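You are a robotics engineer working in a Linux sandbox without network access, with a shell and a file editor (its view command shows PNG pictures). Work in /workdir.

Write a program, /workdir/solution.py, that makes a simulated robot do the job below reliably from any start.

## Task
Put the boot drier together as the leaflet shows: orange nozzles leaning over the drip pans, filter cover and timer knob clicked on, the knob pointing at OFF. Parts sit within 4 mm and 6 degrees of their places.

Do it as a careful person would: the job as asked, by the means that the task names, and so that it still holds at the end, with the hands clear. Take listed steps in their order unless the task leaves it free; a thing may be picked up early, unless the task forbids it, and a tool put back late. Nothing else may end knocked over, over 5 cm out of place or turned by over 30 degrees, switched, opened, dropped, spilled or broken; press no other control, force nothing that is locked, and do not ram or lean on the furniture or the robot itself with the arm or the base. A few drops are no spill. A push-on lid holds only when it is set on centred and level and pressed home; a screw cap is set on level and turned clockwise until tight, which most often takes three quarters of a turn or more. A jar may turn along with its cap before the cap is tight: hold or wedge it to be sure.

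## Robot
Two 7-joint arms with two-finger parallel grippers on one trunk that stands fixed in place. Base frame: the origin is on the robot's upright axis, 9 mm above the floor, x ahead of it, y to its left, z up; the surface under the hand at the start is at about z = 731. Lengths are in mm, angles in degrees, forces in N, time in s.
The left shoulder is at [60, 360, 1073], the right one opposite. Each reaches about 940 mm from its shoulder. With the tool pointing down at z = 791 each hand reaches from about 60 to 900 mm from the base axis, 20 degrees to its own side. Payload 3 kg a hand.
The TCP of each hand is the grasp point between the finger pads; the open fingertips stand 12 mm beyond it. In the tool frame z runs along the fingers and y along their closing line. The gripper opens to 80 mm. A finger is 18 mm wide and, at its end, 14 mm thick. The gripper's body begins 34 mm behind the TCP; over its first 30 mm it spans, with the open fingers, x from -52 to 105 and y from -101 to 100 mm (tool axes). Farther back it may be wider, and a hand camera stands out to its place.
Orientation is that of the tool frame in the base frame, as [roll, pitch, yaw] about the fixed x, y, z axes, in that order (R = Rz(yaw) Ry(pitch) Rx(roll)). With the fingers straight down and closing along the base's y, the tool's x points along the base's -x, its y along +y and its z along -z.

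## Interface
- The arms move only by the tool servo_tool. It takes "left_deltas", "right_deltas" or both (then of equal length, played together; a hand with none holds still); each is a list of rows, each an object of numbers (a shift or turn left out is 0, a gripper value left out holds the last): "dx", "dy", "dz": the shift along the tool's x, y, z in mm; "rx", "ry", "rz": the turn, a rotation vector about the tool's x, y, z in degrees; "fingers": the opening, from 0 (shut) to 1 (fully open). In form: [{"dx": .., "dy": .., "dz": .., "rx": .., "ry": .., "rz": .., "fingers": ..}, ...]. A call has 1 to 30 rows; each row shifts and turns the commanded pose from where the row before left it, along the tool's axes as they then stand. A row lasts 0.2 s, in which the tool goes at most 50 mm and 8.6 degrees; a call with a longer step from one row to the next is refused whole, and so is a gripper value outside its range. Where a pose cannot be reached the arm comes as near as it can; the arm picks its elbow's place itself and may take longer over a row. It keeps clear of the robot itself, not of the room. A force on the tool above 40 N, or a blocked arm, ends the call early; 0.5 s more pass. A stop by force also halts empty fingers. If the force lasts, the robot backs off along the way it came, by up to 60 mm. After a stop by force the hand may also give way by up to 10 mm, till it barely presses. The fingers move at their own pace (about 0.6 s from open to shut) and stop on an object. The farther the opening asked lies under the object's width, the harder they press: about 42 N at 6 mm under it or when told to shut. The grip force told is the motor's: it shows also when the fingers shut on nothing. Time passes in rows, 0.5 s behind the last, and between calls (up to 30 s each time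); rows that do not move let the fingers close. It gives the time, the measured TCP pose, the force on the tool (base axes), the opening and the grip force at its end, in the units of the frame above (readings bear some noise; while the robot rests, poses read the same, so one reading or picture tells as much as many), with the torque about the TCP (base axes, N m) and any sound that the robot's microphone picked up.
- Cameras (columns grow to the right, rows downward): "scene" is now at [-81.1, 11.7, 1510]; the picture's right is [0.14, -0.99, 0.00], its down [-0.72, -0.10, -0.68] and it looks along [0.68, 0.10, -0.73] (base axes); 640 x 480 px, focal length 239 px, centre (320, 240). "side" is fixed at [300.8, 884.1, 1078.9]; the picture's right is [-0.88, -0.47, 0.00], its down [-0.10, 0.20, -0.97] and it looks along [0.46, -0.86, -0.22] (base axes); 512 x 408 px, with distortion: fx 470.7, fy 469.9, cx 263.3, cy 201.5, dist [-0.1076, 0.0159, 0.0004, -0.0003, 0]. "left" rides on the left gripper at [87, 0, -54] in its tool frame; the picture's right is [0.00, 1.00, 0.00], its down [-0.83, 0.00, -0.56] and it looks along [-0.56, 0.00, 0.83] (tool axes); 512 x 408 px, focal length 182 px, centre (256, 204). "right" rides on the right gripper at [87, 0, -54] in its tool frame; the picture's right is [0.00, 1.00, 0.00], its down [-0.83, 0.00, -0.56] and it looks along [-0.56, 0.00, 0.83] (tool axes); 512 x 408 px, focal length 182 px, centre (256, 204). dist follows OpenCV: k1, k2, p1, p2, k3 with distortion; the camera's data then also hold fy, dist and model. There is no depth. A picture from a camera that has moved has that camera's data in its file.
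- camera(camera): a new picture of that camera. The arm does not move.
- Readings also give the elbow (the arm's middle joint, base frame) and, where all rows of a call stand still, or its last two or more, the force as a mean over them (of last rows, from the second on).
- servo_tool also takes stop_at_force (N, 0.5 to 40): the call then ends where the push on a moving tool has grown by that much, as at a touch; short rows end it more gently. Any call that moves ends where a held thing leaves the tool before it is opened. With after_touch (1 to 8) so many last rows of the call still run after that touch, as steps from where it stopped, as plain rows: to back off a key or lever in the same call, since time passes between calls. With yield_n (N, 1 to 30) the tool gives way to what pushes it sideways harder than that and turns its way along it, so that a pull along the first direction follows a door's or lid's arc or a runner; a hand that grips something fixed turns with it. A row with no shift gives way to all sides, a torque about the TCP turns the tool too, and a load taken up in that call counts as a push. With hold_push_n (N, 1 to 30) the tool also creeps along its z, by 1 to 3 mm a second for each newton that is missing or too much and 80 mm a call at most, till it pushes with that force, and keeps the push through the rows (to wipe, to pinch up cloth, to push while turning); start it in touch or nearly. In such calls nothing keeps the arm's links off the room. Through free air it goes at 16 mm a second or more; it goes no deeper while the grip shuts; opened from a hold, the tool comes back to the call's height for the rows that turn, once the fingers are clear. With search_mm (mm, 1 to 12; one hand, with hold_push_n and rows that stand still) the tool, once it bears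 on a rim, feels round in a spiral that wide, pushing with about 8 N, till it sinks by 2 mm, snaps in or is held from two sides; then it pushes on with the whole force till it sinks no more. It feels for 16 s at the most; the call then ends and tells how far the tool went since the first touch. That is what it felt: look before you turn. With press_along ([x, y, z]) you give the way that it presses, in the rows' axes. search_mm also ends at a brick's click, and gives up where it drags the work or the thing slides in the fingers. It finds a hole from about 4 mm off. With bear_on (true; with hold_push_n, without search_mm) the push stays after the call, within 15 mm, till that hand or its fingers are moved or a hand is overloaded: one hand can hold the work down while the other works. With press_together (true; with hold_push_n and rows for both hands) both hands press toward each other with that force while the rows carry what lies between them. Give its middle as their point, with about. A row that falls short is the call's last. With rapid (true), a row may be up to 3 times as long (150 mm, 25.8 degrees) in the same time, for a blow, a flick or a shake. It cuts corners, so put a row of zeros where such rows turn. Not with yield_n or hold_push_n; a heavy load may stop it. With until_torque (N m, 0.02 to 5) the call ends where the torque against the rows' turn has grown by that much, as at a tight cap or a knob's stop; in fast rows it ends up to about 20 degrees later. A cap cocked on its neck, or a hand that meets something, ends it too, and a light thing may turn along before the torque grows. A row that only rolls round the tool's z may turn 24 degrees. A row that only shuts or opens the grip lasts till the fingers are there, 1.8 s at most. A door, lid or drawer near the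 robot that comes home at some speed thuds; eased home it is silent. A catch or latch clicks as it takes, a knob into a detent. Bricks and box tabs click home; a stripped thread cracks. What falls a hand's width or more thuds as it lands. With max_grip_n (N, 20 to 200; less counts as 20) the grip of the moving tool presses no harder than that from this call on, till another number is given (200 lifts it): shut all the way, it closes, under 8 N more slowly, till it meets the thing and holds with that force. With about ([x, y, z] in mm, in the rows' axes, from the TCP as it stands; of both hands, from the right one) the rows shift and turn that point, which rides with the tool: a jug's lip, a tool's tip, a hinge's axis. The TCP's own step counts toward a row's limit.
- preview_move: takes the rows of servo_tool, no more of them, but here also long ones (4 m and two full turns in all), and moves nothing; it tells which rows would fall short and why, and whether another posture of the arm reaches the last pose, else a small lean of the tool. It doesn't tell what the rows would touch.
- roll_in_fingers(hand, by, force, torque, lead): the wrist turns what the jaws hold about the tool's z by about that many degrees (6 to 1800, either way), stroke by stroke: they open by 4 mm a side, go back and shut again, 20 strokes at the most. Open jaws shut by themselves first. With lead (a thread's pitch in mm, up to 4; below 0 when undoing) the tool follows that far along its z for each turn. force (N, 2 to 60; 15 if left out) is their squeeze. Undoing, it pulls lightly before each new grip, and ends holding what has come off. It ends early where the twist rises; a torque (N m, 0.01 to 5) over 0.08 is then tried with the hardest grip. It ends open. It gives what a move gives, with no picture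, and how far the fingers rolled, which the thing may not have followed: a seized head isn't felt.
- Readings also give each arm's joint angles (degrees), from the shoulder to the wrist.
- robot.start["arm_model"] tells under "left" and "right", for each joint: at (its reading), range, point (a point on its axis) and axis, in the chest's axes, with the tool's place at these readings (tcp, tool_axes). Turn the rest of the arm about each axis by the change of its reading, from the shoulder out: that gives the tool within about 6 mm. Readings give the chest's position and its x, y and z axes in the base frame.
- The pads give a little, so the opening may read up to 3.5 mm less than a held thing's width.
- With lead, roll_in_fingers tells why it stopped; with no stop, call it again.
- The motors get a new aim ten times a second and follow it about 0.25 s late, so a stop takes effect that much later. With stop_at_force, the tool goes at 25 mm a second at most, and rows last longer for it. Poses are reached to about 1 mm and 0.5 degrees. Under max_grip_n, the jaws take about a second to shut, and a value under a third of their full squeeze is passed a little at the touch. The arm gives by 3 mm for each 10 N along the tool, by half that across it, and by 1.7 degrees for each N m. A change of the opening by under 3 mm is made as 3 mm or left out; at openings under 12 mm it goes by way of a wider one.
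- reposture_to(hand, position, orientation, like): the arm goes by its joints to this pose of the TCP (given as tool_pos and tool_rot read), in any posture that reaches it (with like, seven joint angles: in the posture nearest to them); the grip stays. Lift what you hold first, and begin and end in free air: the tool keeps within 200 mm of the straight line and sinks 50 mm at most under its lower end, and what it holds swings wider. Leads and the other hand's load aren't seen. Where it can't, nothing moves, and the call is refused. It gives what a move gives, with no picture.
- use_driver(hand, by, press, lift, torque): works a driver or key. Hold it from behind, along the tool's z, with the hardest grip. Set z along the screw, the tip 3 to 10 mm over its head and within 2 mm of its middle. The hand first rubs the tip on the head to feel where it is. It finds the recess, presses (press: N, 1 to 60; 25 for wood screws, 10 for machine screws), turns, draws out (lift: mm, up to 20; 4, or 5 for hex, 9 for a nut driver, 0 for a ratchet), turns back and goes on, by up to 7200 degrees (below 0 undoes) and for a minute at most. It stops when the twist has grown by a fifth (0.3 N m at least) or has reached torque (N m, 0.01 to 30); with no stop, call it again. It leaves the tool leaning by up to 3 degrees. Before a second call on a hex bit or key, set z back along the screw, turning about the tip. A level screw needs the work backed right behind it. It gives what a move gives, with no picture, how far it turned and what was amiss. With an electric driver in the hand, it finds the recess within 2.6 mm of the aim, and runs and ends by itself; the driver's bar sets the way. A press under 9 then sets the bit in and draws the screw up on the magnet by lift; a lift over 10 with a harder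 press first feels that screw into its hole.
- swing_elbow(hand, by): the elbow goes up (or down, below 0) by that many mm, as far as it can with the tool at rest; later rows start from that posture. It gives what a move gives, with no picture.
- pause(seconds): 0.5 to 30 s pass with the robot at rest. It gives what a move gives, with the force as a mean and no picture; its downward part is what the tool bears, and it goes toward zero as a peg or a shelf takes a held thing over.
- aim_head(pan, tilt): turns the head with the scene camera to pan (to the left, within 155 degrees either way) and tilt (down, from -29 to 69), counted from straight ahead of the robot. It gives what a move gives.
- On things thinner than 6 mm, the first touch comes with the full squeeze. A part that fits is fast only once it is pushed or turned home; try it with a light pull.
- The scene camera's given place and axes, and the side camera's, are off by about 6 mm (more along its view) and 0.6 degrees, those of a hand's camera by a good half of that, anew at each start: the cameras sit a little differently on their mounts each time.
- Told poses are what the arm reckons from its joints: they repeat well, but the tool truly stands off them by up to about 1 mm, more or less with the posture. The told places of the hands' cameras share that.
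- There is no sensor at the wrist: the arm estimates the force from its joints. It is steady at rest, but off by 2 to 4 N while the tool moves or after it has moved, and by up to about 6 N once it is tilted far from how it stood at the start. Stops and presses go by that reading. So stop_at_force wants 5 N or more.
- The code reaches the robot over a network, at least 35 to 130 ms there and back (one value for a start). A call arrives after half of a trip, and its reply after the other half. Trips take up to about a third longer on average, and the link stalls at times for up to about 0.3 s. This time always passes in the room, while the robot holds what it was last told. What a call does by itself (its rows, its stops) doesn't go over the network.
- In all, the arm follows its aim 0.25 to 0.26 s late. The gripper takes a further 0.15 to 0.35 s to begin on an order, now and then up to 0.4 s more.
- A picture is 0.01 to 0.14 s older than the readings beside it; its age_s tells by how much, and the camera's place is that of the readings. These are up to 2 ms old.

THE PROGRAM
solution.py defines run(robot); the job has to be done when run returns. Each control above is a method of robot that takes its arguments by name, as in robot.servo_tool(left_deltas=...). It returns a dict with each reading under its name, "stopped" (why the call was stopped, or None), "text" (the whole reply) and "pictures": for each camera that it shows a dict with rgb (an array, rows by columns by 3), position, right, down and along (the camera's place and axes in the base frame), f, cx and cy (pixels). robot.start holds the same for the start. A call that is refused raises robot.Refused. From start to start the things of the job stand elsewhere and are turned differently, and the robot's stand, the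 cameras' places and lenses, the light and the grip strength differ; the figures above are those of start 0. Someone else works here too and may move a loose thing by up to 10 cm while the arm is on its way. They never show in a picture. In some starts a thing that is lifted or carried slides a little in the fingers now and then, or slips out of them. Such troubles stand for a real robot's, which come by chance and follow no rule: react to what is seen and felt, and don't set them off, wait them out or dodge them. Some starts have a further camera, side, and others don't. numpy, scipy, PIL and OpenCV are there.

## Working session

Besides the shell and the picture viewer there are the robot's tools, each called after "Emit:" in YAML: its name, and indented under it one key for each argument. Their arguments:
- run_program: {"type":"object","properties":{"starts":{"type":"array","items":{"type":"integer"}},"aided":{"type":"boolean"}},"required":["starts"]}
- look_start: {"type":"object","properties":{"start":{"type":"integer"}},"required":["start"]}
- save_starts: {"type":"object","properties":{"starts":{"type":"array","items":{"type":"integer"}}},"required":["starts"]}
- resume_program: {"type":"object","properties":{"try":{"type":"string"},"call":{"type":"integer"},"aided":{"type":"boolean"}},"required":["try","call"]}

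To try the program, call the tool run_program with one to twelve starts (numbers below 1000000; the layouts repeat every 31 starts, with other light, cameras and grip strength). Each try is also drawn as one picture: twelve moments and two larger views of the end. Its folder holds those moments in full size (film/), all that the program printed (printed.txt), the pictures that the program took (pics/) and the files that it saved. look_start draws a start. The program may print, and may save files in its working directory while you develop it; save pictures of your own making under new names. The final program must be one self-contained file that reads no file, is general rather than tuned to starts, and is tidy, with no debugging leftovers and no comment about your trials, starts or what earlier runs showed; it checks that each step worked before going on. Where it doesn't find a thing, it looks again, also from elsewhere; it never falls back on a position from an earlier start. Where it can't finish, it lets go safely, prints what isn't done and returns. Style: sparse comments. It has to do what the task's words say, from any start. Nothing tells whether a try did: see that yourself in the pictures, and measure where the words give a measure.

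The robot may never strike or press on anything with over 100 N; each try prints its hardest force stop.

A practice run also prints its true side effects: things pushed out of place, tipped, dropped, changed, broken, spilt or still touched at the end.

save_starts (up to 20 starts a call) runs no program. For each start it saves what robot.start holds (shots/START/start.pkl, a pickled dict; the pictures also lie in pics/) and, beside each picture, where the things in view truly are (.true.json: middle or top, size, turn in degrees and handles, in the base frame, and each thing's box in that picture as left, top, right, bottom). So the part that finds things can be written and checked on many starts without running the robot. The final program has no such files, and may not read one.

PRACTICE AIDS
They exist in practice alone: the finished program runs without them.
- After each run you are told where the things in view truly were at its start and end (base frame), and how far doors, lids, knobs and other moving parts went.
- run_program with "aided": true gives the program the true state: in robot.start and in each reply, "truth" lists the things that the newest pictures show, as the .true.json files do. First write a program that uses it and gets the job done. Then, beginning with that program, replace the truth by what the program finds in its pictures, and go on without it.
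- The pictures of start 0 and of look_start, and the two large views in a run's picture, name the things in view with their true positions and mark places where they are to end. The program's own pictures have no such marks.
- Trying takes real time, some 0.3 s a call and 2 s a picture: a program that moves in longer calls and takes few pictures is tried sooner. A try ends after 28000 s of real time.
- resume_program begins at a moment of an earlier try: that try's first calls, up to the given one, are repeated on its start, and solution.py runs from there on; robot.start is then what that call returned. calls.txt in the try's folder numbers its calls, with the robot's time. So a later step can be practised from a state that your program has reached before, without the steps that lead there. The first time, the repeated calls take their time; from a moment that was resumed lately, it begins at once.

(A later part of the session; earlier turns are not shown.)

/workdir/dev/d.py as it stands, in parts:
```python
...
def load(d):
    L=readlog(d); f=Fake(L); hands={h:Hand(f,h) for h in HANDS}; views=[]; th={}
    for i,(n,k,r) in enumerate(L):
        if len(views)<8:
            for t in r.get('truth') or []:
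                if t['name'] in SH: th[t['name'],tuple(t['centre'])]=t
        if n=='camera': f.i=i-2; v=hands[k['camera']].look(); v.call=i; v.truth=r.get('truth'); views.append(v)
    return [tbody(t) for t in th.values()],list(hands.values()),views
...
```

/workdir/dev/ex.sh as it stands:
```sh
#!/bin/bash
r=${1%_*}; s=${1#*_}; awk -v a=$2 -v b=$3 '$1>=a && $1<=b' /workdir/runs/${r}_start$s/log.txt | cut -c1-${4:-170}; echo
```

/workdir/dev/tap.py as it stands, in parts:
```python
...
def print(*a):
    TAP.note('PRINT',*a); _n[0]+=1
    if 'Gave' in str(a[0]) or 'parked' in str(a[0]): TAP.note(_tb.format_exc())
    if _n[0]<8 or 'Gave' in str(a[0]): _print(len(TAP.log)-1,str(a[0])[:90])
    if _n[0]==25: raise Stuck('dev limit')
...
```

```bash
cd /workdir && grep cover /tmp/rel.txt | awk '{printf "%s %s %s dz%s F%s s%s %s| ", $1,$5,$6,$9,$11,$13,$15}' | sed 's/_start/_/g' | fold -w 4000; echo; python3 - <<'E'
import pickle
for f,a,b in (('016_start120',60,82),('021_start306',60,77),('032_start328',36,52)):
  L=pickle.load(open(f'runs/{f}/log.pkl','rb'))
  print(f)
  for i in range(a,b):
    n,k,r=L[i]
    if n!='servo_tool': continue
    for t in r.get('truth',[]) or []:
        if 'cover' in str(t.get('name')): print(i,r['left_width'],r['left_grasp_force'],r['left_tool_pos'],t['centre'],t['yaw'],t['tilt'])
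E
```

```text
011_1 63.5 29.6 dz7.6 F15.4 s0 0.0| 011_12 43.1 34.9 dz7.8 F1.0 s0 0.0| 011_28 63.4 35.8 dz8.0 F13.1 s0 0.0| 012_1 63.7 30.1 dz3.4 F0.1 s17 -1.0| 012_26 43.7 41.1 dz6.6 F-0.5 s40 -1.0| 013_0 63.0 41.8 dz10.4 F25.6 s0 0.0| 013_10 43.8 40.8 dz4.9 F27.0 s0 0.0| 013_11 63.8 29.8 dz7.3 F30.5 s0 0.0| 013_12 43.7 35.0 dz4.2 F1.5 s0 0.0| 013_28 63.8 36.5 dz7.6 F28.6 s0 0.0| 014_2 63.4 35.0 dz8.2 F0.3 s0 0.0| 014_2 63.1 35.0 dz18.8 F1.1 s0 0.0| 014_2 43.8 35.2 dz4.8 F1.6 s0 0.0| 014_2 63.9 35.4 dz2.6 F-1.4 s46 -1.0| 014_2 43.8 34.9 dz4.1 F4.0 s11 0.0| 014_2 63.8 34.4 dz11.2 F2.6 s1 0.0| 014_2 63.4 35.4 dz10.4 F29.1 s0 0.0| 014_4 63.4 40.5 dz6.8 F1.4 s0 0.0| 014_4 63.0 40.0 dz14.8 F-1.3 s1 0.0| 014_4 63.0 39.8 dz10.7 F-1.1 s0 0.0| 014_4 63.7 40.6 dz7.0 F-0.2 s13 0.0| 014_4 63.7 40.3 dz8.3 F0.6 s2 0.0| 014_4 63.7 40.4 dz7.7 F-0.6 s0 0.0| 014_4 63.7 40.7 dz7.8 F1.1 s0 0.0| 015_11 63.4 30.1 dz7.9 F26.3 s0 0.0| 015_12 43.1 35.0 dz8.5 F-0.6 s0 0.0| 015_12 63.9 35.1 dz6.2 F29.7 s0 0.0| 015_5 63.8 40.0 dz5.1 F4.2 s0 0.0| 015_5 63.6 39.5 dz8.4 F29.8 s0 0.0| 016_101 43.9 35.9 dz4.6 F28.6 s0 0.0| 016_106 43.8 37.6 dz5.5 F28.1 s0 0.0| 016_107 63.9 33.5 dz7.5 F27.7 s0 0.0| 016_108 63.2 41.2 dz8.0 F13.9 s0 0.0| 016_110 43.2 31.1 dz13.6 F28.3 s0 0.0| 016_111 63.1 38.5 dz10.2 F0.7 s0 0.0| 016_111 43.8 37.8 dz4.7 F27.2 s0 0.0| 016_112 43.0 42.7 dz13.4 F25.9 s0 0.0| 016_118 63.7 33.8 dz11.0 F13.0 s0 0.0| 016_120 43.4 30.1 dz27.4 F-0.6 s1 0.0| 016_120 43.5 30.1 dz10.0 F2.2 s5 0.0| 016_120 63.4 29.4 dz7.5 F14.2 s0 0.0| 016_96 63.7 42.2 dz6.4 F-0.1 s1 0.0| 016_96 63.7 43.2 dz6.7 F0.3 s1 0.0| 016_96 63.7 42.7 dz6.6 F0.6 s1 0.0| 016_96 63.7 43.0 dz6.3 F1.6 s4 0.0| 016_96 63.7 43.0 dz6.4 F0.7 s0 0.0| 016_96 63.7 42.9 dz6.8 F0.2 s1 0.0| 016_96 63.4 42.6 dz7.1 F-0.2 s1 0.0| 016_96 63.7 43.1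 dz6.9 F0.5 s1 0.0| 016_96 63.7 42.8 dz6.7 F1.1 s1 0.0| 016_96 63.7 42.8 dz7.0 F0.2 s0 0.0| 016_96 63.7 42.8 dz6.6 F2.4 s0 0.0| 016_96 63.4 42.7 dz7.5 F1.0 s0 0.0| 016_96 63.2 42.8 dz8.2 F0.8 s0 0.0| 016_96 63.7 42.8 dz6.4 F1.1 s1 0.0| 016_96 63.7 42.8 dz7.1 F1.0 s0 0.0| 016_96 63.7 43.5 dz12.0 F0.9 s0 0.0| 016_96 63.2 43.2 dz15.2 F-2.1 s1 0.0| 016_96 63.5 43.5 dz6.7 F0.6 s1 0.0| 016_96 63.2 43.1 dz8.1 F0.5 s1 0.0| 016_96 63.7 43.3 dz6.3 F2.2 s0 0.0| 016_96 63.4 43.0 dz7.8 F2.3 s1 0.0| 016_96 63.7 43.2 dz6.5 F-0.1 s1 0.0| 016_96 63.7 42.7 dz5.9 F0.2 s2 0.0| 016_99 43.2 36.8 dz11.0 F29.4 s0 0.0| 019_107 63.9 33.4 dz6.6 F2.7 s0 0.0| 019_108 63.7 41.5 dz7.3 F15.1 s0 0.0| 019_114 43.8 41.4 dz4.9 F27.1 s0 0.0| 019_231 43.7 30.1 dz4.6 F28.9 s0 0.0| 019_62 63.3 42.9 dz8.3 F14.3 s0 0.0| 019_96 43.7 43.0 dz7.3 F29.0 s0 0.0| 020_112 43.0 42.6 dz13.7 F27.3 s0 0.0| 020_231 63.5 30.3 dz11.6 F29.0 s0 0.0| 020_96 63.7 42.8 dz7.2 F28.4 s0 0.0| 021_231 42.9 29.8 dz17.1 F30.1 s0 0.0| 021_300 43.8 33.1 dz4.0 F29.1 s0 0.0| 021_301 63.8 43.1 dz7.7 F13.9 s0 0.0| 021_302 64.0 34.5 dz7.1 F11.0 s0 0.0| 021_303 63.2 45.6 dz11.3 F29.4 s0 0.0| 021_304 43.0 39.6 dz10.7 F28.4 s0 0.0| 021_305 43.5 27.3 dz9.6 F15.2 s0 0.0| 021_306 43.7 33.6 dz4.3 F22.4 s2 43.0| 024_112 43.0 43.2 dz13.8 F2.4 s0 0.0| 024_306 63.4 33.8 dz10.2 F2.5 s0 0.0| 024_307 63.8 37.2 dz7.2 F-1.7 s0 0.0| 024_308 63.8 33.6 dz6.2 F1.3 s0 0.0| 024_309 63.7 41.6 dz6.4 F1.2 s2 0.0| 024_310 63.7 33.8 dz6.3 F3.1 s1 0.0| 024_310 63.7 33.6 dz6.7 F4.1 s1 0.0| 026_311 63.2 37.2 dz7.7 F1.4 s0 0.0| 026_315 63.8 36.2 dz5.5 F1.0 s0 0.0| 026_315 63.8 35.6 dz8.1 F2.7 s0 0.0| 026_316 43.2 43.1 dz11.1 F3.2 s0 0.0| 026_317 63.1 41.2 dz9.9 F4.8 s1 0.0| 026_318 63.3 32.7 dz8.1 F1.2 s0 0.0| 026_321 63.4 43.0 dz7.1 F3.2 s0 0.0| 026_322 63.0 44.2 dz13.1 F2.7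 s0 0.0| 026_322 63.8 44.0 dz6.9 F0.3 s0 0.0| 028_312 63.2 33.0 dz7.6 F0.0 s0 0.0| 028_313 63.8 29.3 dz7.0 F1.4 s0 0.0| 028_314 63.8 43.9 dz7.0 F0.7 s0 0.0| 028_319 63.8 37.3 dz7.6 F3.3 s0 0.0| 028_320 43.7 31.9 dz4.8 F0.9 s0 0.0| 028_323 43.9 34.9 dz5.7 F1.1 s0 0.0| 028_324 43.9 32.3 dz4.0 F1.3 s0 0.0| 028_325 63.4 38.0 dz7.5 F-0.9 s0 0.0| 030_313 63.8 29.7 dz6.6 F2.6 s0 0.0| 030_326 63.2 34.0 dz12.7 F6.3 s0 
0.0| 031_326 63.2 33.9 dz13.0 F2.7 s1 0.0| 032_327 43.2 40.0 dz11.5 F1.0 s1 0.0| 032_328 43.6 34.4 dz4.6 F1.7 s7 49.0| 032_329 43.0 39.1 dz14.0 F1.9 s0 0.0| 032_330 43.9 39.3 dz5.2 F1.8 s0 0.0| 032_331 43.8 26.9 dz4.6 F7.9 s0 0.0| 032_332 63.4 29.5 dz8.1 F1.3 s0 0.0| 032_333 63.5 34.8 dz7.8 F0.4 s0 0.0| 032_334 63.2 43.0 dz9.9 F1.5 s0 0.0| 032_335 43.6 38.1 dz10.9 F2.0 s0 0.0| 032_336 63.2 36.0 dz19.0 F0.4 s1 0.0| 032_336 63.7 36.2 dz7.3 F2.9 s0 0.0| 032_337 43.8 34.1 dz4.0 F1.0 s0 0.0| 032_338 63.7 39.3 dz7.0 F0.2 s0 0.0| 
016_start120
61 55.9 0.1 [464.2, 171.1, 750.7] [464.0, 171.0, 746.0] 94.0 0
62 43.4 29.7 [464.4, 170.7, 750.7] [464.0, 171.0, 746.0] 94.0 0
63 43.4 29.7 [463.4, 171.1, 775.3] [464.0, 171.0, 771.0] 94.0 0
66 43.4 29.3 [463.4, 171.3, 864.8] [464.0, 171.0, 860.0] 94.0 0
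67 43.4 30.2 [666.0, 144.8, 865.4] [666.0, 145.0, 861.0] 85.0 0
70 43.4 30.2 [665.3, 144.1, 834.4] [666.0, 144.0, 830.0] 85.0 0
73 43.4 29.9 [665.5, 143.8, 813.9] [666.0, 144.0, 809.0] 85.0 0
74 43.4 30.2 [665.9, 144.8, 805.0] [666.0, 145.0, 800.0] 85.0 0
75 43.4 29.8 [666.1, 144.6, 804.8] [666.0, 145.0, 800.0] 85.0 0
76 43.4 30.1 [665.5, 144.5, 803.8] [666.0, 145.0, 799.0] 85.0 0
77 43.5 0.0 [665.5, 144.5, 803.8] [666.0, 145.0, 799.0] 85.0 0
78 56.2 0.0 [666.3, 144.6, 841.2] [673.0, 145.0, 837.0] 85.0 0
79 56.2 0.0 [665.2, 144.2, 853.3] [672.0, 144.0, 849.0] 85.0 0
021_start306
60 55.9 0.1 [464.0, 171.3, 762.3] [464.0, 171.0, 758.0] 94.0 0
61 43.7 33.8 [464.0, 171.3, 762.3] [464.0, 171.0, 758.0] 94.0 0
62 43.7 34.1 [463.4, 171.1, 787.8] [464.0, 171.0, 783.0] 94.0 0
65 43.7 33.9 [463.1, 171.1, 876.3] [463.0, 171.0, 872.0] 94.0 0
66 43.7 34.3 [665.3, 143.9, 878.0] [665.0, 144.0, 873.0] 84.0 1
69 43.7 33.5 [665.4, 144.1, 846.1] [666.0, 144.0, 841.0] 84.0 0
72 43.7 34.1 [666.0, 144.8, 816.5] [666.0, 145.0, 812.0] 84.0 0
73 43.7 33.6 [665.8, 144.7, 815.3] [666.0, 145.0, 811.0] 85.0 0
74 54.0 0.0 [662.5, 145.0, 815.2] [668.0, 144.0, 811.0] 85.0 0
75 55.7 0.0 [666.4, 145.2, 858.8] [672.0, 145.0, 854.0] 85.0 1
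76 55.7 0.1 [662.8, 144.3, 864.9] [669.0, 144.0, 860.0] 85.0 0
032_start328
36 56.0 0.2 [575.9, -116.3, 750.6] [576.0, -116.0, 746.0] -13.0 0
37 43.7 34.5 [576.1, -116.3, 750.9] [576.0, -116.0, 746.0] -13.0 0
38 43.7 33.7 [576.4, -116.2, 775.5] [576.0, -116.0, 771.0] -13.0 0
41 43.7 33.9 [576.6, -116.9, 875.6] [577.0, -117.0, 871.0] -13.0 0
42 43.6 33.7 [481.7, 381.4, 795.8] [482.0, 381.0, 791.0] 89.0 1
43 43.6 34.4 [479.8, 379.4, 791.4] [480.0, 379.0, 787.0] 90.0 0
46 43.6 33.6 [480.6, 379.8, 759.1] [481.0, 380.0, 755.0] 90.0 0
49 43.6 34.4 [481.8, 379.8, 750.6] [482.0, 380.0, 746.0] 90.0 0
50 55.6 0.2 [480.5, 379.9, 750.8] [475.0, 380.0, 747.0] 90.0 1
51 55.6 0.1 [480.6, 379.4, 800.3] [475.0, 379.0, 796.0] 90.0 1
```

```bash
cd /workdir && dev/ex.sh 032_327 255 940 150 | grep "PRINT\|CARRY\|DRAG\|FOUND"; dev/ex.sh 032_336 55 120 170 | cut -c1-150
```

```text
261 CARRY glove paddle left cost 21 w 16.6 28.6 at [852. 351. 782.] lean 0 0 seat [-0.  0. 77.]
272 PRINT the glove paddle left the fingers
285    FOUND [('gp', [866.0, 402.0, 748.0], [-0.0, -1.0, -0.07], (2, 94))] missing [] 1.8s
285    FOUND [] missing [] 0.0s
285    FOUND [] missing [] 0.0s
285 CARRY glove paddle left cost 23 w 16.6 28.6 at [392. 415. 782.] lean 30 30 seat [-4.7  0.  78.2]
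306 DRAG glove paddle [867. 402. 748.] [-19.  60.   0.]
326    FOUND [('gp', [847.0, 463.0, 748.0], [-0.0, -1.0, -0.07], (2, 94))] missing [] 1.9s
326    FOUND [] missing [] 0.0s
326    FOUND [] missing [] 0.0s
326 DRAG glove paddle [847. 463. 748.] [-10. -30.   0.]
346    FOUND [('gp', [837.0, 432.0, 748.0], [0.0, -1.0, -0.07], (2, 94))] missing [] 1.6s
346    FOUND [] missing [] 0.0s
346    FOUND [] missing [] 0.0s
346 DRAG glove paddle [837. 432. 748.] [-16.  27.   0.]
364    FOUND [('gp', [821.0, 459.0, 749.0], [-0.0, -1.0, -0.07], (2, 94))] missing [] 1.5s
364    FOUND [] missing [] 0.0s
364    FOUND [] missing [] 0.0s
364 DRAG glove paddle [821. 459. 749.] [10. 30.  0.]
383    FOUND [('gp', [831.0, 489.0, 749.0], [0.0, -1.0, -0.07], (2, 94))] missing [] 1.5s
383    FOUND [] missing [] 0.0s
383    FOUND [] missing [] 0.0s
383 DRAG glove paddle [831. 489. 749.] [ 31. -54.   0.]
403    FOUND [('gp', [864.0, 435.0, 748.0], [0.0, -1.0, -0.07], (2, 94))] missing [] 1.5s
403    FOUND [] missing [] 0.0s
403    FOUND [] missing [] 0.0s
403 DRAG glove paddle [864. 435. 748.] [-7. 62.  0.]
421    FOUND [('gp', [858.0, 497.0, 748.0], [0.0, -1.0, -0.07], (2, 94))] missing [] 1.4s
421    FOUND [] missing [] 0.0s
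421    FOUND [] missing [] 0.0s
421 DRAG glove paddle [857. 497. 748.] [ 16. -27.   0.]
441    FOUND [('gp', [874.0, 471.0, 749.0], [0.0, -1.0, -0.07], (2, 94))] missing [] 1.3s
441    FOUND [] missing [] 0.0s
441    FOUND [] missing [] 0.0s
441 DRAG glove paddle [873. 471. 749.] [25. 18.  0.]
459    FOUND [('gp', [901.0, 491.0, 749.0], [0.0, -1.0, -0.07], (2, 94))] missing [] 1.3s
459    FOUND [] missing [] 0.0s
459    FOUND [] missing [] 0.0s
459 DRAG glove paddle [901. 491. 749.] [-21.  23.   0.]
478    FOUND [('gp', [901.0, 492.0, 748.0], [0.0, -1.0, -0.07], (2, 94))] missing [] 1.4s
478    FOUND [] missing [] 0.0s
478    FOUND [] missing [] 0.0s
478 DRAG glove paddle [901. 492. 749.] [-21.  23.   0.]
497    FOUND [('gp', [902.0, 493.0, 749.0], [0.0, -1.0, -0.07], (2, 94))] missing [] 1.3s
497    FOUND [] missing [] 0.0s
497    FOUND [] missing [] 0.0s
497 DRAG glove paddle [902. 494. 749.] [-21.  23.   0.]
516    FOUND [('gp', [904.0, 495.0, 749.0], [0.0, -1.0, -0.07], (2, 94))] missing [] 1.4s
516    FOUND [] missing [] 0.0s
516    FOUND [] missing [] 0.0s
516 DRAG glove paddle [904. 495. 749.] [-21. -23.   0.]
534    FOUND [('gp', [899.0, 491.0, 749.0], [0.0, -1.0, -0.07], (2, 94))] missing [] 1.6s
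534    FOUND [] missing [] 0.0s
534    FOUND [] missing [] 0.0s
534 CARRY boot duct left cost 24 w 44 56.0 at [871. 592. 785.] lean 15 15 [560. 160. 784.] [ 1.7 -0.  86.3]
555 DRAG glove paddle [899. 492. 749.] [-16.  27.   0.]
577    FOUND [('gp', [883.0, 519.0, 749.0], [0.0, -1.0, -0.07], (2, 94))] missing [] 1.5s
577    FOUND [] missing [] 0.0s
577    FOUND [] missing [] 0.0s
577 DRAG glove paddle [883. 519. 749.] [-25.  18.   0.]
596    FOUND [('gp', [857.0, 537.0, 749.0], [0.0, -1.0, -0.07], (2, 94))] missing [] 1.4s
596    FOUND [] missing [] 0.0s
596    FOUND [] missing [] 0.0s
596 DRAG glove paddle [857. 537. 749.] [21. 23.  0.]
615    FOUND [('gp', [879.0, 560.0, 749.0], [0.0, -1.0, -0.07], (3, 94))] missing [] 1.5s
615    FOUND [] missing [] 0.0s
615    FOUND [] missing [] 0.0s
615 DRAG glove paddle [879. 561. 749.] [ 25. -18.   0.]
634    FOUND [('gp', [905.0, 543.0, 749.0], [0.0, -1.0, -0.07], (3, 94))] missing [] 1.3s
634    FOUND [] missing [] 0.0s
634    FOUND [] missing [] 0.0s
634 DRAG glove paddle [905. 544. 749.] [-3. 31.  0.]
653    FOUND [('gp', [903.0, 574.0, 749.0], [-0.02, 1.0, -0.07], (3, 94))] missing [] 1.3s
653    FOUND [] missing [] 0.0s
653    FOUND [] missing [] 0.0s
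653 DRAG glove paddle [903. 575. 749.] [-21.  23.   0.]
671    FOUND [('gp', [883.0, 598.0, 749.0], [0.0, -1.0, -0.07], (2, 94))] missing [] 1.4s
671    FOUND [] missing [] 0.0s
671    FOUND [] missing [] 0.0s
671 DRAG glove paddle [883. 598. 749.] [-25. -18.   0.]
690    FOUND [('gp', [857.0, 579.0, 749.0], [0.0, -1.0, -0.07], (2, 94))] missing [] 1.3s
690    FOUND [] missing [] 0.0s
690    FOUND [] missing [] 0.0s
690 DRAG glove paddle [857. 578. 749.] [-25. -18.   0.]
709    FOUND [('gp', [833.0, 560.0, 749.0], [0.0, -1.0, -0.07], (2, 94))] missing [] 1.4s
709    FOUND [] missing [] 0.0s
709    FOUND [] missing [] 0.0s
709 DRAG glove paddle [833. 559. 749.] [-10. -30.   0.]
727    FOUND [('gp', [823.0, 530.0, 749.0], [0.0, -1.0, -0.07], (2, 94))] missing [] 1.5s
727    FOUND [] missing [] 0.0s
727    FOUND [] missing [] 0.0s
727 DRAG glove paddle [823. 530. 749.] [ 7. 62.  0.]
747    FOUND [('gp', [829.0, 594.0, 749.0], [0.0, -1.0, -0.07], (2, 94))] missing [] 1.4s
747    FOUND [] missing [] 0.0s
747    FOUND [] missing [] 0.0s
747 DRAG glove paddle [829. 594. 749.] [29. 13.  0.]
764    FOUND [('gp', [857.0, 605.0, 749.0], [0.0, -1.0, -0.07], (2, 94))] missing [] 1.4s
764    FOUND [] missing [] 0.0s
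764    FOUND [] missing [] 0.0s
764 DRAG glove paddle [857. 605. 749.] [25. 18.  0.]
783    FOUND [('gp', [882.0, 623.0, 749.0], [0.0, -1.0, -0.07], (2, 94))] missing [] 1.4s
783    FOUND [] missing [] 0.0s
783    FOUND [] missing [] 0.0s
783 DRAG glove paddle [881. 623. 749.] [-29.  13.   0.]
800    FOUND [('gp', [854.0, 637.0, 749.0], [-0.0, 1.0, -0.07], (3, 94))] missing [] 1.4s
800    FOUND [] missing [] 0.0s
800    FOUND [] missing [] 0.0s
800 DRAG glove paddle [854. 637. 749.] [-31.  -7.   0.]
818    FOUND [('gp', [823.0, 629.0, 749.0], [0.0, -1.0, -0.07], (2, 94))] missing [] 1.4s
818    FOUND [] missing [] 0.0s
818    FOUND [] missing [] 0.0s
818 CARRY glove paddle left cost 129 w 48.0 60.0 at [823. 629. 749.] lean 26 26 [480. 380. 748.] [-0.  -8.  61.4]
840 CARRY glove paddle left cost 88 w 48.0 60.0 at [480. 379. 748.] lean 50 45 [520.   0. 782.] [ -0.  -10.1  76.1]
861 CARRY glove paddle left cost 16 w 16.6 28.6 at [519.  -1. 782.] lean 0 0 seat [-0.  0. 77.]
882 CARRY boot duct left cost 42 w 34 46.0 at [899. 151. 784.] lean 30 30 [460. 280. 784.] [ 0.   4.2 87.2]
903 CARRY boot duct left cost 17 w 44 56.0 at [460. 279. 784.] lean 15 15 seat [ 1.7  0.  86.3]
924 CARRY boot duct left cost 17 w 44 56.0 at [562. 164. 784.] lean 15 15 seat [-1.7  0.  86.3]
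931 PRINT the boot duct left the fingers
57    see [-0.8  1.1 -0.4] U45 ce95 pa95 bd96 gd85 co90
59    grip 63.2 36.6 [1.3 0.  0.6]
62    see [-0.7  0.3 -1.3] U80 ce94 pa97 gd94 co89 ('held', [-0.2, -0.0, 0.0], [0.0, 0.0, 0.1])
66    see [-0.2  0.1 -0.7] U32 pa93 gp95 bd99 no83 bd47 gd93 co85 ('held', [0.1, 0.0, -0.0], [-0.0, 0.0, 0.0])
69    see [ 0.2  0.  -0.4] U39 pa97 gp97 bd97 no88 gd87 co84 ('held', [-0.1, 0.0, -0.0], [0.0, 0.0, -0.1])
71    !  3 (left hand): it sank and bears again, or is held from two sides; the comm [-0.3, -0.3, -2.2]
71    push 23.0 -> 20.5 False [ 1.  -0.9 -0.5]
75    see [ 0.2 -0.8 -0.7] U38 pa95 gp96 bd98 no85 gd82 co83 ('held', [0.1, -0.0, -0.1], [-0.0, 0.0, -0.0])
77    !  3 (left hand): it sank and bears again, or is held from two sides; the comm [-1.8, -0.6, -2.1]
77    push 22.9 -> 20.5 False [ 1.7 -0.5  1.6]
81    see [ 0.2 -1.5 -0.4] U43 pa95 gp97 bd98 no88 gd95 co85 ('held', [-0.1, 0.0, -0.1], [-0.0, 0.0, -0.0])
83    !  3 (left hand): it sank and bears again, or is held from two sides; the comm [-1.6, -1.3, -2.1]
83    push 22.7 -> 20.4 False [ 1.2 -0.4 -0.3]
84 PRINT the filter cover doesn't go in
102    see [ 0.2 -1.  -1.4] U21 gd94 pa79 gp93 bd92 pa86 fi36 no80 bd82 gd86
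102    see [-0.   1.   0.3] U87 gd92 pa80 gp94 bd91 pa94 fi79 no81 bd94 gd87
102    WAYUP co False 1.0 5 73 [0]
102    FOUND [('co', [479.0, 182.0, 746.0], [-0.0, -0.01, 1.0], (3, 0))] missing [] 2.4s
102    FOUND [] missing [] 0.0s
102    see [-0.  -0.   0.1] U87 gd91 pa81 gp94 bd91 pa94 fi81 no81 bd94 gd88 co94
102    FOUND [] missing [] 0.0s
102    see [ 0. -0.  0.] U87 gd92 pa81 gp94 bd91 pa94 fi81 no81 bd94 gd88 co94
102 CARRY filter cover left cost 17 w 64 76.0 at [479. 182. 746.] lean 1 0 seat [-0. -0. 22.]
106    see [ 1.2  0.9 -0.9] pa83 ce99 gd99 co96
106    WAYUP co False 1.0 73 120 [0]
108    grip 63.7 36.5 [-0.2 -0.1  0.1]
111    see [ 0.4  0.2 -0.7] ce98 co89 ('held', [-0.1, -0.0, -0.0], [0.0, 0.0, 0.1])
115    see [ 0.  -0.3 -1. ] U63 pa91 gp98 bd90 no87 bd98 gd86 co87 ('held', [0.1, -0.0, -0.0], [0.1, 0.0, -0.1])
118    see [-0.   0.2  0.4] U71 gp89 bd86 no89 gd80 co82 ('held', [0.0, -0.0, -0.0], [0.0, 0.0, -0.0])
120    !  3 (left hand): it sank and bears again, or is held from two sides; the comm [-1.1, 1.5, -8.9]
120    push 11.8 -> 2.9 True [ 0.  -0.5  2.9]
```

```bash
cd /workdir && cat src/60_plan.py src/65_planner.py src/50_bench.py
```

```text
# ---------------------------------------------------------------- choosing grasps and ways

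ROOMY = 14.0
CARRY_COST, AWKWARD = 15.0, 28.0
MIDDLE = np.array([550, 0, 750])


def shell(xs, ys, zs, spacing):
    """Points on the faces of a box."""
    points = block(*[np.linspace(a, b, int(np.ceil((b - a) / spacing)) + 1) for a, b in (xs, ys, zs)])
    return points[((points == points.min(0)) | (points == points.max(0))).any(1)]


def finger_points():
    points = shell((-9, 9), (0, 14), (-34, 12), 5)
    up = np.clip((-5 - points[:, 2]) / 15, 0, 1)
    return points * np.c_[1 + 0.17 * up, 1 + 0.86 * up, np.ones(len(up))]


def gripper_points():
    palm = shell((-20, 20), (-102, 102), (-104, -34), 10)
    palm[:, 0] *= 1 + (-34 - palm[:, 2]) / 110
    return np.vstack([palm[palm[:, 2] > -100], shell((-53, -20), (-16, 16), (-80, -42), 9),
                      shell((76, 112), (-14, 14), (-84, -46), 9), np.linspace((30, 0, -85), (80, 0, -66), 7)])


FINGER_POINTS, GRIPPER_POINTS = finger_points(), gripper_points()
GRIPPER_CORNERS = np.array([(-9, 0, 12), (9, 0, 12), (-55, 0, -40), (114, 0, -44)])
WRIST_BALLS = np.array([(0, 0, -z) for z in range(125, 250, 25)] + [(0, y, -130) for y in (-55, 55)])


def clearances(hand, tools, openings, bodies, floor, enough=ROOMY):
    """For each tool pose, the least gap between arm and things. Gaps at the fingers, well known, count double."""
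    wrist, forearm, _, _ = hand.posture(tools)
    aside = unit(np.cross(forearm, tools[:, :3, 2]))
    arm = np.stack([wrist - back * forearm + by * aside for back in range(0, 300, 60) for by in (-70, 0, 70)], 1)
    finger = FINGER_POINTS + (np.zeros(len(tools)) + openings)[:, None, None] / 2 * Y
    gaps = np.full(len(tools), enough)
    for points, radius, scale in [(spread(tools, np.hstack([finger, finger * (1, -1, 1)])), 0, 2),
                                  (spread(tools, GRIPPER_POINTS), 2, 1), (spread(tools, WRIST_BALLS), 50, 1),
                                  (arm, 62, 1)]:
        away = distances(points.reshape(-1, 3), bodies, radius + enough).reshape(points.shape[:2])
        gaps = np.minimum(gaps, scale * (np.minimum(away, points[..., 2] - floor).min(1) - radius))
    return gaps


def ramp(value, bad, good):
    return np.where(value < bad, np.inf, 10 * np.clip((good - value) / (good - bad), 0, 1) ** 2)


def reach_costs(hand, tools):
    """How awkward each tool pose is for the arm; infinite where it can't be had."""
    lean = np.degrees(np.arccos(np.clip(-tools[:, 2, 2], -1, 1)))
    costs, able = np.full(len(tools), np.inf), lean < 66
    tools = tools[able]
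    _, forearm, span, roll = hand.posture(tools)
    spare = LONGEST - np.maximum(span, hand.posture(shift(60 * Z) @ tools)[2] - 3)
    wrist_bend = dot(tools[:, :3, 2], np.cross(unit(np.cross(Z, forearm)), forearm))
    costs[able] = (ramp(spare, 4, 35) + ramp(span, 270, 380) + ramp(wrist_bend, 0.25, 0.55) + (lean[able] / 20) ** 2
                   + ramp(ROLL_HALF - abs(roll - ROLL_MIDDLE), 10, 30) + ramp(hand.side * tools[:, 1, 3], -300, 50) / 2)
    for failed in hand.failures:
        apart = abs(tools - failed)
        costs[able] += 8 * ((norm(apart[:, :2, 3]) < 30) & (apart[:, :3, :3].max((1, 2)) < 0.35))
    return costs


def loose_opening(width, twist=0):
    return np.minimum(width + 12 + abs(twist) / 2, OPEN)


@functools.cache
def fitting_grasps(kind):
    """Which of a kind's grasps keep the gripper, but for its pads, off the part itself."""
    palm = GRIPPER_POINTS[norm(GRIPPER_POINTS) < 80] + 3 * Z

    def gap(grasp, opening):
        finger = FINGER_POINTS + opening / 2 * Y
        points = apply(grasp, np.vstack([finger, finger * (1, -1, 1), palm]))
        return min(solid.outer.distance(points).min() for solid in kind.shape.solids[:3])

    return np.array([gap(grasp, loose_opening(width)) > 1 and gap(grasp, width) > -1.2
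                     for grasp, width in zip(kind.grasps, kind.widths)])


@functools.cache
def straightening_grasps(kind, twist):
    """Which grasps, come down askew by the twist, still get both pads on their faces and so turn the part straight."""
    pad = block(range(-9, 10, 2), [0], np.linspace(-5, 12, 10))

    def bears(grasp, aside):
        points = apply(grasp, pad) + aside * np.cross(grasp[:3, 1], Z)
        return min(solid.outer.distance(points).min() for solid in kind.shape.solids) < -1

    asides = kind.widths / 2 * np.tan(np.radians(abs(twist))) + 6
    return np.array([not twist or (bears(grasp, aside) and bears(grasp, -aside)) for grasp, aside in zip(kind.grasps, asides)])


class Stop:
    """A pose at which a part may be taken up or set down, with the cost of each hand's each grasp there.
    The gaps to other things are worked out only for the grasps that are asked about."""

    def __init__(self, hands, place, bodies, floor, twists=(0,)):
        self.hands, self.place, self.bodies, self.floor, kind = hands, place, bodies, floor, place.kind
        self.twists, self.twins = (np.array(a) for a in zip(*itertools.product(twists, kind.twins)))
        ways, grasps = np.indices((len(self.twins), len(kind.grasps))).reshape(2, -1)
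        tools = self.tools(ways, grasps)
        sight = unit((tools @ CAMERA)[:, :3, 3] - place.centre)
        lowest = spread(tools, GRIPPER_CORNERS)[..., 2].min(1) - floor
        costs = kind.dislikes[grasps] + ramp(norm(sight[:, :2]), -0.5, 0.6) + abs(self.twists[ways]) * 0.8
        holding = np.concatenate([fitting_grasps(kind) & straightening_grasps(kind, twist) for twist in self.twists])
        costs[(lowest < 1) | ~holding] = np.inf
        able = np.isfinite(costs)
        self.costs = np.tile(costs, (len(hands), 1))
        self.costs[:, able] += [reach_costs(hand, tools[able]) for hand in hands]
        self.costs = self.costs.reshape(len(hands), len(self.twins), -1)
        self.best = self.costs.min(1).ravel()
        self.checked = ~np.isfinite(self.best)

    def tools(self, ways, grasps):
        tools = self.place.world @ self.twins[ways] @ self.place.kind.grasps[grasps]
        if self.twists.any():
            tips = tools @ shift(12 * Z)
            tips[:, :3, :3] = Rotation.from_rotvec(np.outer(self.twists[ways], Z), degrees=True).as_matrix() @ tips[:, :3, :3]
            return tips @ shift(-12 * Z)
        return tools

    def check(self, holds):
        kind, holds = self.place.kind, holds[~self.checked[holds]]
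        asked = np.isin(np.arange(len(self.best)), holds).reshape(len(self.hands), 1, -1) & np.isfinite(self.costs)
        for hand, costs, which in zip(self.hands, self.costs, asked):
            ways, grasps = np.nonzero(which)
            if len(ways):
                tools, openings = self.tools(ways, grasps), loose_opening(kind.widths[grasps], self.twists[ways])
                entries = tools.copy()
                entries[:, :3, 3] -= tools[:, :3, 2] * kind.slides[grasps, None]
                gaps = clearances(hand, entries, openings, self.bodies + [self.place], self.floor)
                if kind.slides[grasps].any():
                    gaps = np.minimum(gaps, clearances(hand, tools, openings, self.bodies, self.floor))
                if self.place.parent:
                    gaps = np.minimum(gaps, 2 * clearances(hand, tools, kind.widths[grasps], self.bodies, self.floor))
                costs[which] += ramp(gaps, 2, ROOMY)
        self.best, self.checked[holds] = self.costs.min(1).ravel(), True

    def least(self):
        while not self.checked[self.best.argmin()]:
            self.check(np.argsort(np.where(self.checked, np.inf, self.best))[:30])
        return self.best.min()


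class Carry:
    """One hand takes a part up by one grasp and sets it down at a target."""

    def __init__(self, source, hold, target, cost):
        self.part, self.target, self.cost, kind = source.place, target.place, cost, source.place.kind
        index, grasp = divmod(hold, len(kind.grasps))
        way = source.costs[index, :, grasp].argmin()
        self.hand, self.width, self.slide = source.hands[index], kind.widths[grasp], kind.slides[grasp]
        self.twist = source.twists[way]
        self.opening = loose_opening(self.width, self.twist)
        self.grasp = inv(self.part.world) @ source.tools([way], [grasp])[0]
        self.held = inv(target.twins[target.costs[index, :, grasp].argmin()] @ kind.grasps[grasp])


Drag = collections.namedtuple("Drag", "part hand tool by")


def first_carry(start, between, goals):
    """The first carry of the cheapest chain of carries from the start to a goal, or None."""
    stops = [start] + between + goals
    while True:
        costs = np.array([stop.best for stop in stops])
        togo = np.r_[np.full(1 + len(between), np.inf), np.zeros(len(goals))]
        for _ in range(4 if between else 1):
            onward = costs + togo[:, None]
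            total = costs + onward.min(0) + CARRY_COST
            togo = np.minimum(togo, total.min(1))
        if togo[0] == np.inf:
            return None
        at, chain = 0, []
        while togo[at] > 0:
            hold = total[at].argmin()
            source, at = stops[at], onward[:, hold].argmin()
            chain.append((source, hold, stops[at]))
        unsure = [(one, other) for one, hold, other in chain if not (one.checked[hold] and other.checked[hold])]
        if not unsure:
            return Carry(*chain[0], togo[0])
        for one, other in unsure:
            holds = np.argsort(np.where(one.checked & other.checked, np.inf, one.best + other.best))[:30]
            one.check(holds)
            other.check(holds)


class Planner:
    """Chooses the next move: a part to its seat, or whatever has to be shifted or turned over before that."""

    def __init__(self, bench, hands):
        self.bench, self.hands = bench, hands
        self.weighed_at, self.track, self.buried = None, [], None

    def stop(self, place, without=(), more=()):
        bodies = [body for body in (*self.bench.bodies, *more) if body is not place and body not in without]
        twisting = place in self.bench.loose and place.upright and not place.kind.flat
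        return Stop(self.hands, place, bodies, self.bench.height, (0, -15, 15, -30, 30, -45, 45) if twisting else (0,))

    def spots(self, part, taken):
        """A few free places on the table, handy and near the part."""
        bench = self.bench
        places, inset = bench.ground
        places = np.c_[places, np.full(len(places), bench.height)]
        room = distances(places, [body for body in (*bench.bodies, *taken) if body is not part], 130)
        far = np.array([norm(places[:, :2] - hand.shoulder[:2]) for hand in self.hands])
        merit = (room - norm(places - part.centre) / 15 - np.maximum(far.min(0) - 620, 0) / 3
                 - np.maximum(far.max(0) - 720, 0) / 10 - np.maximum(180 - inset, 0) / 2)
        spots = []
        for i in np.argsort(-merit):
            if room[i] > part.shape.radius + 10 and len(spots) < 3 and all(norm(places[i] - s) > 100 for s in spots):
                spots.append(places[i])
        return spots

    def unloading(self, hand, part):
        """The best pose of the hand over a free place for what it holds, if there is one."""
        bench, options = self.bench, []
        others = [body for body in bench.bodies if body is not part]
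        for spot in self.spots(part, ()):
            tools = np.array([shift(spot + 20 * Z) @ turn(spin * Z) @ pose(hand.frame[:3, :3]) for spin in range(0, 360, 30)])
            costs = reach_costs(hand, tools) - clearances(hand, tools, OPEN, others, -np.inf, 30.0)
            options.append((costs.min(), shift((20 + 2 * part.shape.radius) * Z) @ tools[costs.argmin()]))
        return [tool for cost, tool in sorted(options, key=first)[:1] if cost < np.inf]

    def carry(self, part, seat, without=(), taken=()):
        """The first carry on a part's way to a seat, or, with no seat, to standing in a free place.
        A part that can't be stood up is turned as far as it can be, and left to tip over by itself."""
        kind, without = part.kind, [part, *without]
        start = self.stop(part, without)
        goals = [self.stop(seat, without)] if seat and (part.upright or part.shape is not KNOB) else []
        least = sum(stop.least() for stop in [start] + goals)
        if least == np.inf:
            return None
        carry = first_carry(start, [], goals)
        if carry and carry.cost < least + 2.5 * CARRY_COST:
            return carry
        places = [shift(spot) @ turn(spin * Z) for spot in self.spots(part, taken) for spin in range(0, 360, 30)]

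        def table(*stances):
            return [self.stop(Part(kind, place @ stance), without) for place in places for stance in stances]

        standing, lying = table(kind.stances[0]), [] if part.upright else table(*kind.stances[1:])
        carry = first_carry(start, lying + standing * bool(goals), goals or standing)
        down = -max(part.world @ kind.twins, key=lambda frame: frame[2, 2])[2, :3]
        for tilt in range(15, int(angle(down, -Z)) - 50, 15):
            stance = kind.resting_on(apply(turn(tilt * unit(np.cross(-Z, down) + 0.1 * X * (down[2] > 0.99))), -Z))
            carry = carry or first_carry(start, lying, table(shift(8 * Z) @ stance))
        return carry

    def drag(self, part, without=()):
        """A way to draw a hemmed-in part into the open, with the fingertips on its top."""
        bench, centre = self.bench, part.centre
        others = [body for body in bench.bodies if body is not part and body not in without]
        points = apply(part.world, part.shape.edges[::3, 0])
        ways = []
        for by in np.vstack([prism(disc(length * part.shape.radius), 0) for length in (1.3, 2.6)]):
            gaps = [distances(points + share * by, others, 40).min() for share in np.linspace(0, 1, 7)]
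            if min(gaps) > min(gaps[0], 3) - 1:
                room = gaps[-1] + distances((centre + by + 50 * Z)[None], others, 130)[0] / 2
                room -= 40 * sum(kind is part.kind and norm(at - centre - by) < 25 for kind, at in bench.losses)
                ways.append((room - norm(bench.ground[0] - (centre + by)[:2]).min() - norm(centre + by - MIDDLE) / 3, by))
        ways = sorted(ways, key=first, reverse=True)[:16:3]
        spots = centre + np.outer((0, 10, 20, 30), unit((MIDDLE - centre) * (1, 1, 0))) + 100 * Z
        depths = [part.shape.cast(apply(inv(part.world), spot), -part.world[2:3, :3])[0][0] for spot in spots]
        tips = [spot - (min(depth, 100) - 1) * Z for spot, depth in zip(spots, depths) if depth <= depths[0] + 6]
        leans = np.vstack([(0, 0, 0)] + [prism(disc(2 * lean), 0) for lean in (16, 32, 48)])
        tools = np.array([shift(norm(lean) / 6 * Z) @ turn(lean) @ pointing(12 * Z, spin)
                          for lean in leans for spin in range(0, 360, 15)])
        tools, off_centre = np.vstack([shift(tip) @ tools for tip in tips]), norm(tips - tips[0]).repeat(len(tools))
        options = []
        for (merit, by), hand in itertools.product(ways, self.hands):
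< truncated lines 277-376 >
...move = any_of(self.advance(part) for part in self.shut_in([move.target]) if part is not move.part) or move
        if isinstance(move, Carry) and move.part is buried:
            self.buried = None
        return move


# ---------------------------------------------------------------- what stands on the table

TABLE_SPAN = (250, -650), (1050, 800)
FACES = unit(np.array([face for face in block((-1, 0, 1), (-1, 0, 1), (0, 1)) if face.any()]))


def distances(points, bodies, reach):
    """How far points are from the bodies and from all that lies under them, up to the reach."""
    out = np.zeros(len(points)) + reach
    for body in bodies:
        world = body.world
        corners = apply(world, body.shape.corners)
        near = np.flatnonzero(points[:, 2] - out < corners[:, 2].max())
        beside = np.maximum(corners.min(0)[:2] - points[near, :2], points[near, :2] - corners.max(0)[:2])
        near = near[np.maximum(*beside.T) < out[near]]
        faces = apply(turn(heading(world[:3, abs(world[2, :3]).argmin()]) * Z), FACES)
        extent = faces @ points[near].T
        for solid in body.shape.solids if len(near) else []:
            limits = (apply(world, solid.outer.corners) @ faces.T).max(0)
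            out[near] = np.minimum(out[near], (extent - limits[:, None]).max(0))
    return out


class Bench:
    """The table, the unit, the leaflet and the parts, as far as pictures have shown them."""

    def __init__(self, height):
        self.height, self.unit, self.leaflet, self.ground = height, None, None, None
        self.parts, self.seats, self.clicked, self.tried = [], [], set(), set()
        self.losses, self.clues, self.refusals, self.unit_lost = [], [], [], False

    @property
    def bodies(self):
        return [body for body in (self.unit, self.leaflet) if body] + self.parts

    @property
    def loose(self):
        return [part for part in self.parts if part.parent is None]

    @property
    def empty(self):
        return [seat for seat in self.seats if all(part.seat is not seat for part in self.parts)]

    @property
    def missing(self):
        return [kind for kind in KINDS for _ in kind.seats[sum(p.kind is kind for p in self.parts):]]

    @property
    def lacking(self):
        """The kind of thing for want of which the next step can't be done, if any."""
        return BASE if self.unit_lost else next((seat.kind for seat in self.empty[:1] if seat.kind in self.missing), None)

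    @property
    def skyline(self):
        """How high things may stand by now, whether or not their places are known."""
        seats = [seat for seat in self.seats if seat in self.tried or seat not in self.empty]
        return max([self.height + 140] + [seat.world[2, 3] + seat.shape.high[2] for seat in seats])

    def stack(self, seat):
        """The seated parts on the same spot of the deck as a seat, from the bottom up."""
        parts = [part for part in self.parts if part.seat and norm((part.seat.frame - seat.frame)[:2, 3]) < 1]
        return sorted(parts, key=lambda part: self.seats.index(part.seat))

    def topmost(self, part):
        return self.stack(part.seat)[-1] if part.seat else part

    def aim(self, target):
        """Where a part has to go; a seat on a duct goes by how that duct stands."""
        if target in self.seats and target.kind.base and self.stack(target):
            duct = self.stack(target)[0]
            return duct.world @ inv(duct.seat.frame) @ target.frame
        return target.world

    def lose(self, thing):
        self.parts = [part for part in self.parts if part is not thing]
        self.unit_lost |= thing is self.unit
        self.clues.append(thing.centre)
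        self.losses.append((thing.kind, thing.centre))

    def refused_at(self, seat):
        """Where a part doesn't go in, the unit needs a new look; if that happens again, the part under it a new try."""
        self.clues.append(seat.centre)
        self.refusals.append(seat)
        for part in self.stack(seat) if self.refusals.count(seat) % 2 == 0 else []:
            part.loosen()

    def confirms(self, thing, share):
        """Whether this share of its contour shows a thing to be there; less will do after false alarms."""
        alarms = sum(1 if norm(at - thing.centre) < 5 else 0.2 for kind, at in self.losses if kind is thing.kind)
        return share > (0.6 if thing in self.loose else 0.45) * 0.75 ** alarms

    def fast(self, part):
        return part.seat and self.topmost(part).kind in self.clicked

    def on_spindle(self, part):
        return part.shape is KNOB and part.kind in self.clicked and \
            part.kind.miss(part.world, self.unit.frame @ part.kind.seats[0])[0] < 6

    def seat_of(self, part):
        """The empty seat in which a part sits, having clicked there if it has to."""
        kind = part.kind
        for seat in self.empty:
            if seat.kind is kind and kind.clicks == (kind in self.clicked):
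                away, turned = kind.miss(part.world, seat.world)
                centred = away < 6 if kind.clicks else away < 4 and kind.miss(part.world, self.aim(seat))[0] < 3
                if centred and turned < {KNOB: 2.8, COVER: 10}.get(part.shape, 4.5):
                    return seat
        return None

    def settle(self, part):
        part.seat = self.seat_of(part)
        if part.seat:
            part.attach(self.unit)
            part.frame = max(part.frame @ part.kind.twins, key=np.trace)
        return part.seat

    def floor(self, views):
        return Volume(views, (200, -800, self.height + 10), (1300, 950, self.height + 11), 4)

    def survey(self, views):
        mounts = list({view.mount: 0 for view in views})
        for mount in mounts:
            find_fingers([view for view in views if view.mount is mount])
        floor = self.floor(views)
        self.unit = self.best_fit(views, Part(BASE, shift(-10 * Z) @ floor.footprint(UNIT)), (0, 180),
                                  (FREE, FREE, 15, 0.1, 0.1, FREE), (8, 5, 3, 2))[1]
        self.seats = [seat for kind in KINDS for seat in
                      sorted((Part(kind, frame, self.unit) for frame in kind.seats), key=lambda seat: -seat.centre[0])]
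        self.height = self.unit.frame[2, 3]
        floor.clear([self.unit])
        self.leaflet = Body(LEAFLET, floor.footprint(LEAFLET))
        self.leaflet.frame[2, 3] = self.height
        fit(views, [self.leaflet], [Unknown(self.leaflet, ON_TABLE)], self.bodies, (6, 3))
        self.ground = floor.table_top()
        for _ in range(2):
            self.seek(views, *TABLE_SPAN)
            things = [self.unit] + self.parts
            unknowns = [Unknown(mount, (2, 2, 2, 0.4, 0.4, 0.4)) for mount in mounts]
            unknowns += [Unknown(thing, (FREE, FREE, 3, 0.05, 0.05, FREE)) for thing in things]
            fit(views, things, unknowns, self.bodies, (3, 2))
            self.height = np.median([thing.frame[2, 3] for thing in things])
            for thing in things:
                thing.frame[2, 3] = self.height

    def leeway(self, thing, unsure):
        if thing is self.unit:
            return Unknown(thing, np.multiply((1, 1, 0.001, 0.001, 0.001, 0.5), 10 if unsure else 1))
        if thing.parent and not thing.seat:
            return Unknown(thing, (1, 0.3, 0.08, 0.15, 0.04, 0.3), (0, 0, 0))
        spread = ((2, 2, 1, 1.5, 1.5, 3) if unsure else (0.5, 0.5, 0.1, 0.2, 0.2, 1) if thing.seat
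                  else (1.5, 1.5, 0.05, 0.1, 0.1, 3) if thing.upright else (1.5, 1.5, 0.2, 0.5, 0.5, 3))
        return Unknown(thing, spread, apply(thing.frame, thing.shape.centre))

    def update(self, views, unsure=()):
        """Refits the things that the pictures show well, and the pictures' own places.
        Gives the share of each such thing's contour that was found."""
        def shown(thing):
            near = [view for view in views if norm(thing.centre - view.camera[:3, 3]) < 330 + thing.shape.radius]
            length = sum(Trace(view, thing, self.bodies, 1).length.sum() for view in near)
            return length > (450 if thing is self.unit else 40)

        things = list(filter(shown, [self.unit] + self.parts))
        shares = self.refine(views, things, unsure)
        if shares.get(self.unit, 1) < 0.6 and self.find_unit(views, [self.unit.frame], shares[self.unit]):
            return self.refine(views, things, unsure)
        return shares

    def refine(self, views, things, unsure):
        unknowns = [self.leeway(thing, thing in unsure) for thing in things]
        traces = fit(views, things, unknowns + [Unknown(view, (1.5, 1.5, 1.5, 0.2, 0.2, 0.2)) for view in views],
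                     self.bodies, (5, 3, 2, 1.5))
        shares = {thing: support(traces, thing)[0] for thing in things}
        for unknown in unknowns:
            if shares[unknown.thing] < 0.45:
                unknown.thing.frame = unknown.start
        return shares

    def refit_slid(self, views, part, before, likeness):
        """Fits a held part afresh in case it has slid in the fingers; gives the best share of contour found."""
        found = []
        for part.frame in (part.frame, before):
            share, usual = support(fit(views, [part], [self.leeway(part, False)], self.bodies, (2, 1.5)), part)
            found.append((share, part.frame))
        share, frame = max(found, key=first)
        found.append((max(share, likeness + 0.1) + 0.04, frame))
        starts = block(range(-14, 15, 7), range(-24, 25, 12), range(-6, 19, 6))
        for count, start in enumerate(sorted(starts, key=lambda start: norm(start * (1, 0.6, 0.8)))):
            if count > 8 and max(found, key=first)[0] > 0.7:
                break
            part.frame = shift(start * (1, 0, 1)) @ turn(start * Y) @ before
            unknown = Unknown(part, (1.5, 0.3, 3, 0.3, 0.7, 0.5), (0, 0, 0))
            share, length = support(fit(views, [part], [unknown], self.bodies, (7, 4, 2, 1.5)), part)
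            slid = part.frame @ inv(before)
            unlikely = norm(turn_of(slid)) / 100 + norm(slid[:3, 3]) / 200 + views[-1].share_of_table(part)
            found.append((share * min(1.1 * length / max(usual, 1), 1) - unlikely, part.frame))
        share, part.frame = max(found, key=first)
        return share

    def find_unit(self, views, frames, share):
        """Fits the unit afresh round some poses; True if that shows clearly more than this share of its contour."""
        found = [(max(share + 0.25, 0.5), self.unit.frame)]
        for frame, by in itertools.product(frames, block((-12, 0, 12), (-12, 0, 12), [0])):
            self.unit.frame = shift(by + (found[0][1] - frame)[2, 3] * Z) @ frame
            share = self.best_fit(views, self.unit, (0,), (FREE, FREE, 0.01, 0.01, 0.01, FREE), (12, 8, 5, 3, 2))[0]
            found.append((share, self.unit.frame))
        self.unit.frame = max(found, key=first)[1]
        return self.unit.frame is not found[0][1]

    def best_fit(self, views, body, spins, spread=ON_TABLE, reaches=(4, 2)):
        """Fits the body from each of the spins; gives the best share of contour found, and the body so posed."""
        start, centre, found = body.frame, body.centre, []
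        for spin in spins:
            body.frame = turn(spin * Z, centre) @ start
            traces = fit(views, [body], [Unknown(body, spread, centre)], list({*self.bodies, body}), reaches)
            found.append((support(traces, body)[0], body.frame))
        share, body.frame = max(found, key=first)
        return share, body

    def review(self, views, low, high):
        """Checks the things against new pictures of a stretch of the table, and looks there for those that are gone."""
        shares = self.update(views)
        if shares.get(self.unit, 1) < 0.6:
            frame = self.floor(views).footprint(UNIT)
            if self.find_unit(views, [frame, frame @ turn(180 * Z)], shares[self.unit]):
                shares = self.update(views)
        self.unit_lost = not self.confirms(self.unit, shares.get(self.unit, 1))
        found = []
        for seated in (False, True):
            for part in self.parts:
                if bool(part.seat) == seated and not (self.confirms(part, shares.get(part, 1)) or self.fast(part)):
                    self.lose(part)
            while new := self.seek(views, low, high, fallen=True):
                found += new
            if self.missing or self.unit_lost:
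                break  # seated parts may be hidden by what is missing
            shares = self.update(views) if found else shares
        return found

    def guesses(self, views, volume, kind, fallen):
        """Fits of a kind of part to the likeliest places, each with the share of its contour that was found."""
        stances = [shift(self.height * Z) @ stance for stance in kind.stances[:None if fallen else 1]]
        for frame in volume.proposals(kind.shape, stances, 6)[:8]:
            part = Part(kind, frame)
            yield self.best_fit(views, part, *((kind.doubts, ON_TABLE) if part.upright else ((0,), LYING)))
        for frame in volume.tumbled(kind.shape, 20) if fallen else []:
            share, part = self.best_fit(views, Part(kind, frame), (0,), [FREE] * 6, (8, 5, 3, 2))
            yield 0.85 * share, part
        for seat in self.empty if fallen else []:
            if seat.kind is kind and any(lost is kind and norm((at - seat.centre)[:2]) < 40 for lost, at in self.losses):
                share, part = self.best_fit(views, Part(kind, seat.world), (0,), (0.5, 0.5, 0.5, 0.5, 0.5, 1))
                coloured = np.concatenate([view.shows_colour_of(part, self.bodies) for view in views])
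                if coloured.sum() > 0.7 * len(coloured):
                    yield share, part

    def seek(self, views, low, high, fallen=False):
        """Looks for the missing parts in a stretch of the table; gives those found."""
        if not self.missing:
            return []
        volume = Volume(views, (*low, self.height + 2), (*high, self.height + (190 if fallen else 105)), 4, self.bodies)
        volume.clear(self.bodies)
        guesses, known = [], len(self.parts)
        for kind in dict.fromkeys(self.missing):
            judge = volume.judge(kind.shape)
            for share, part in self.guesses(views, volume, kind, fallen):
                sits = self.seat_of(part) and self.confirms(part, share - 0.1)
                guesses.append((share * (1 if sits else judge(part.frame[None])[0]), part))
        for merit, part in sorted(guesses, key=first, reverse=True):
            inside = distances(apply(part.frame, part.shape.skin[0]), self.parts[known:], 1) < 0
            if merit > 0.3 and part.kind in self.missing and inside.mean() < 0.15:
                self.parts.append(part)
                part.right_way_up = 5 * part.world[2, 2] if fallen else np.inf
                read_marks(views, part, self.bodies)
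                self.settle(part)
        return self.parts[known:]
```

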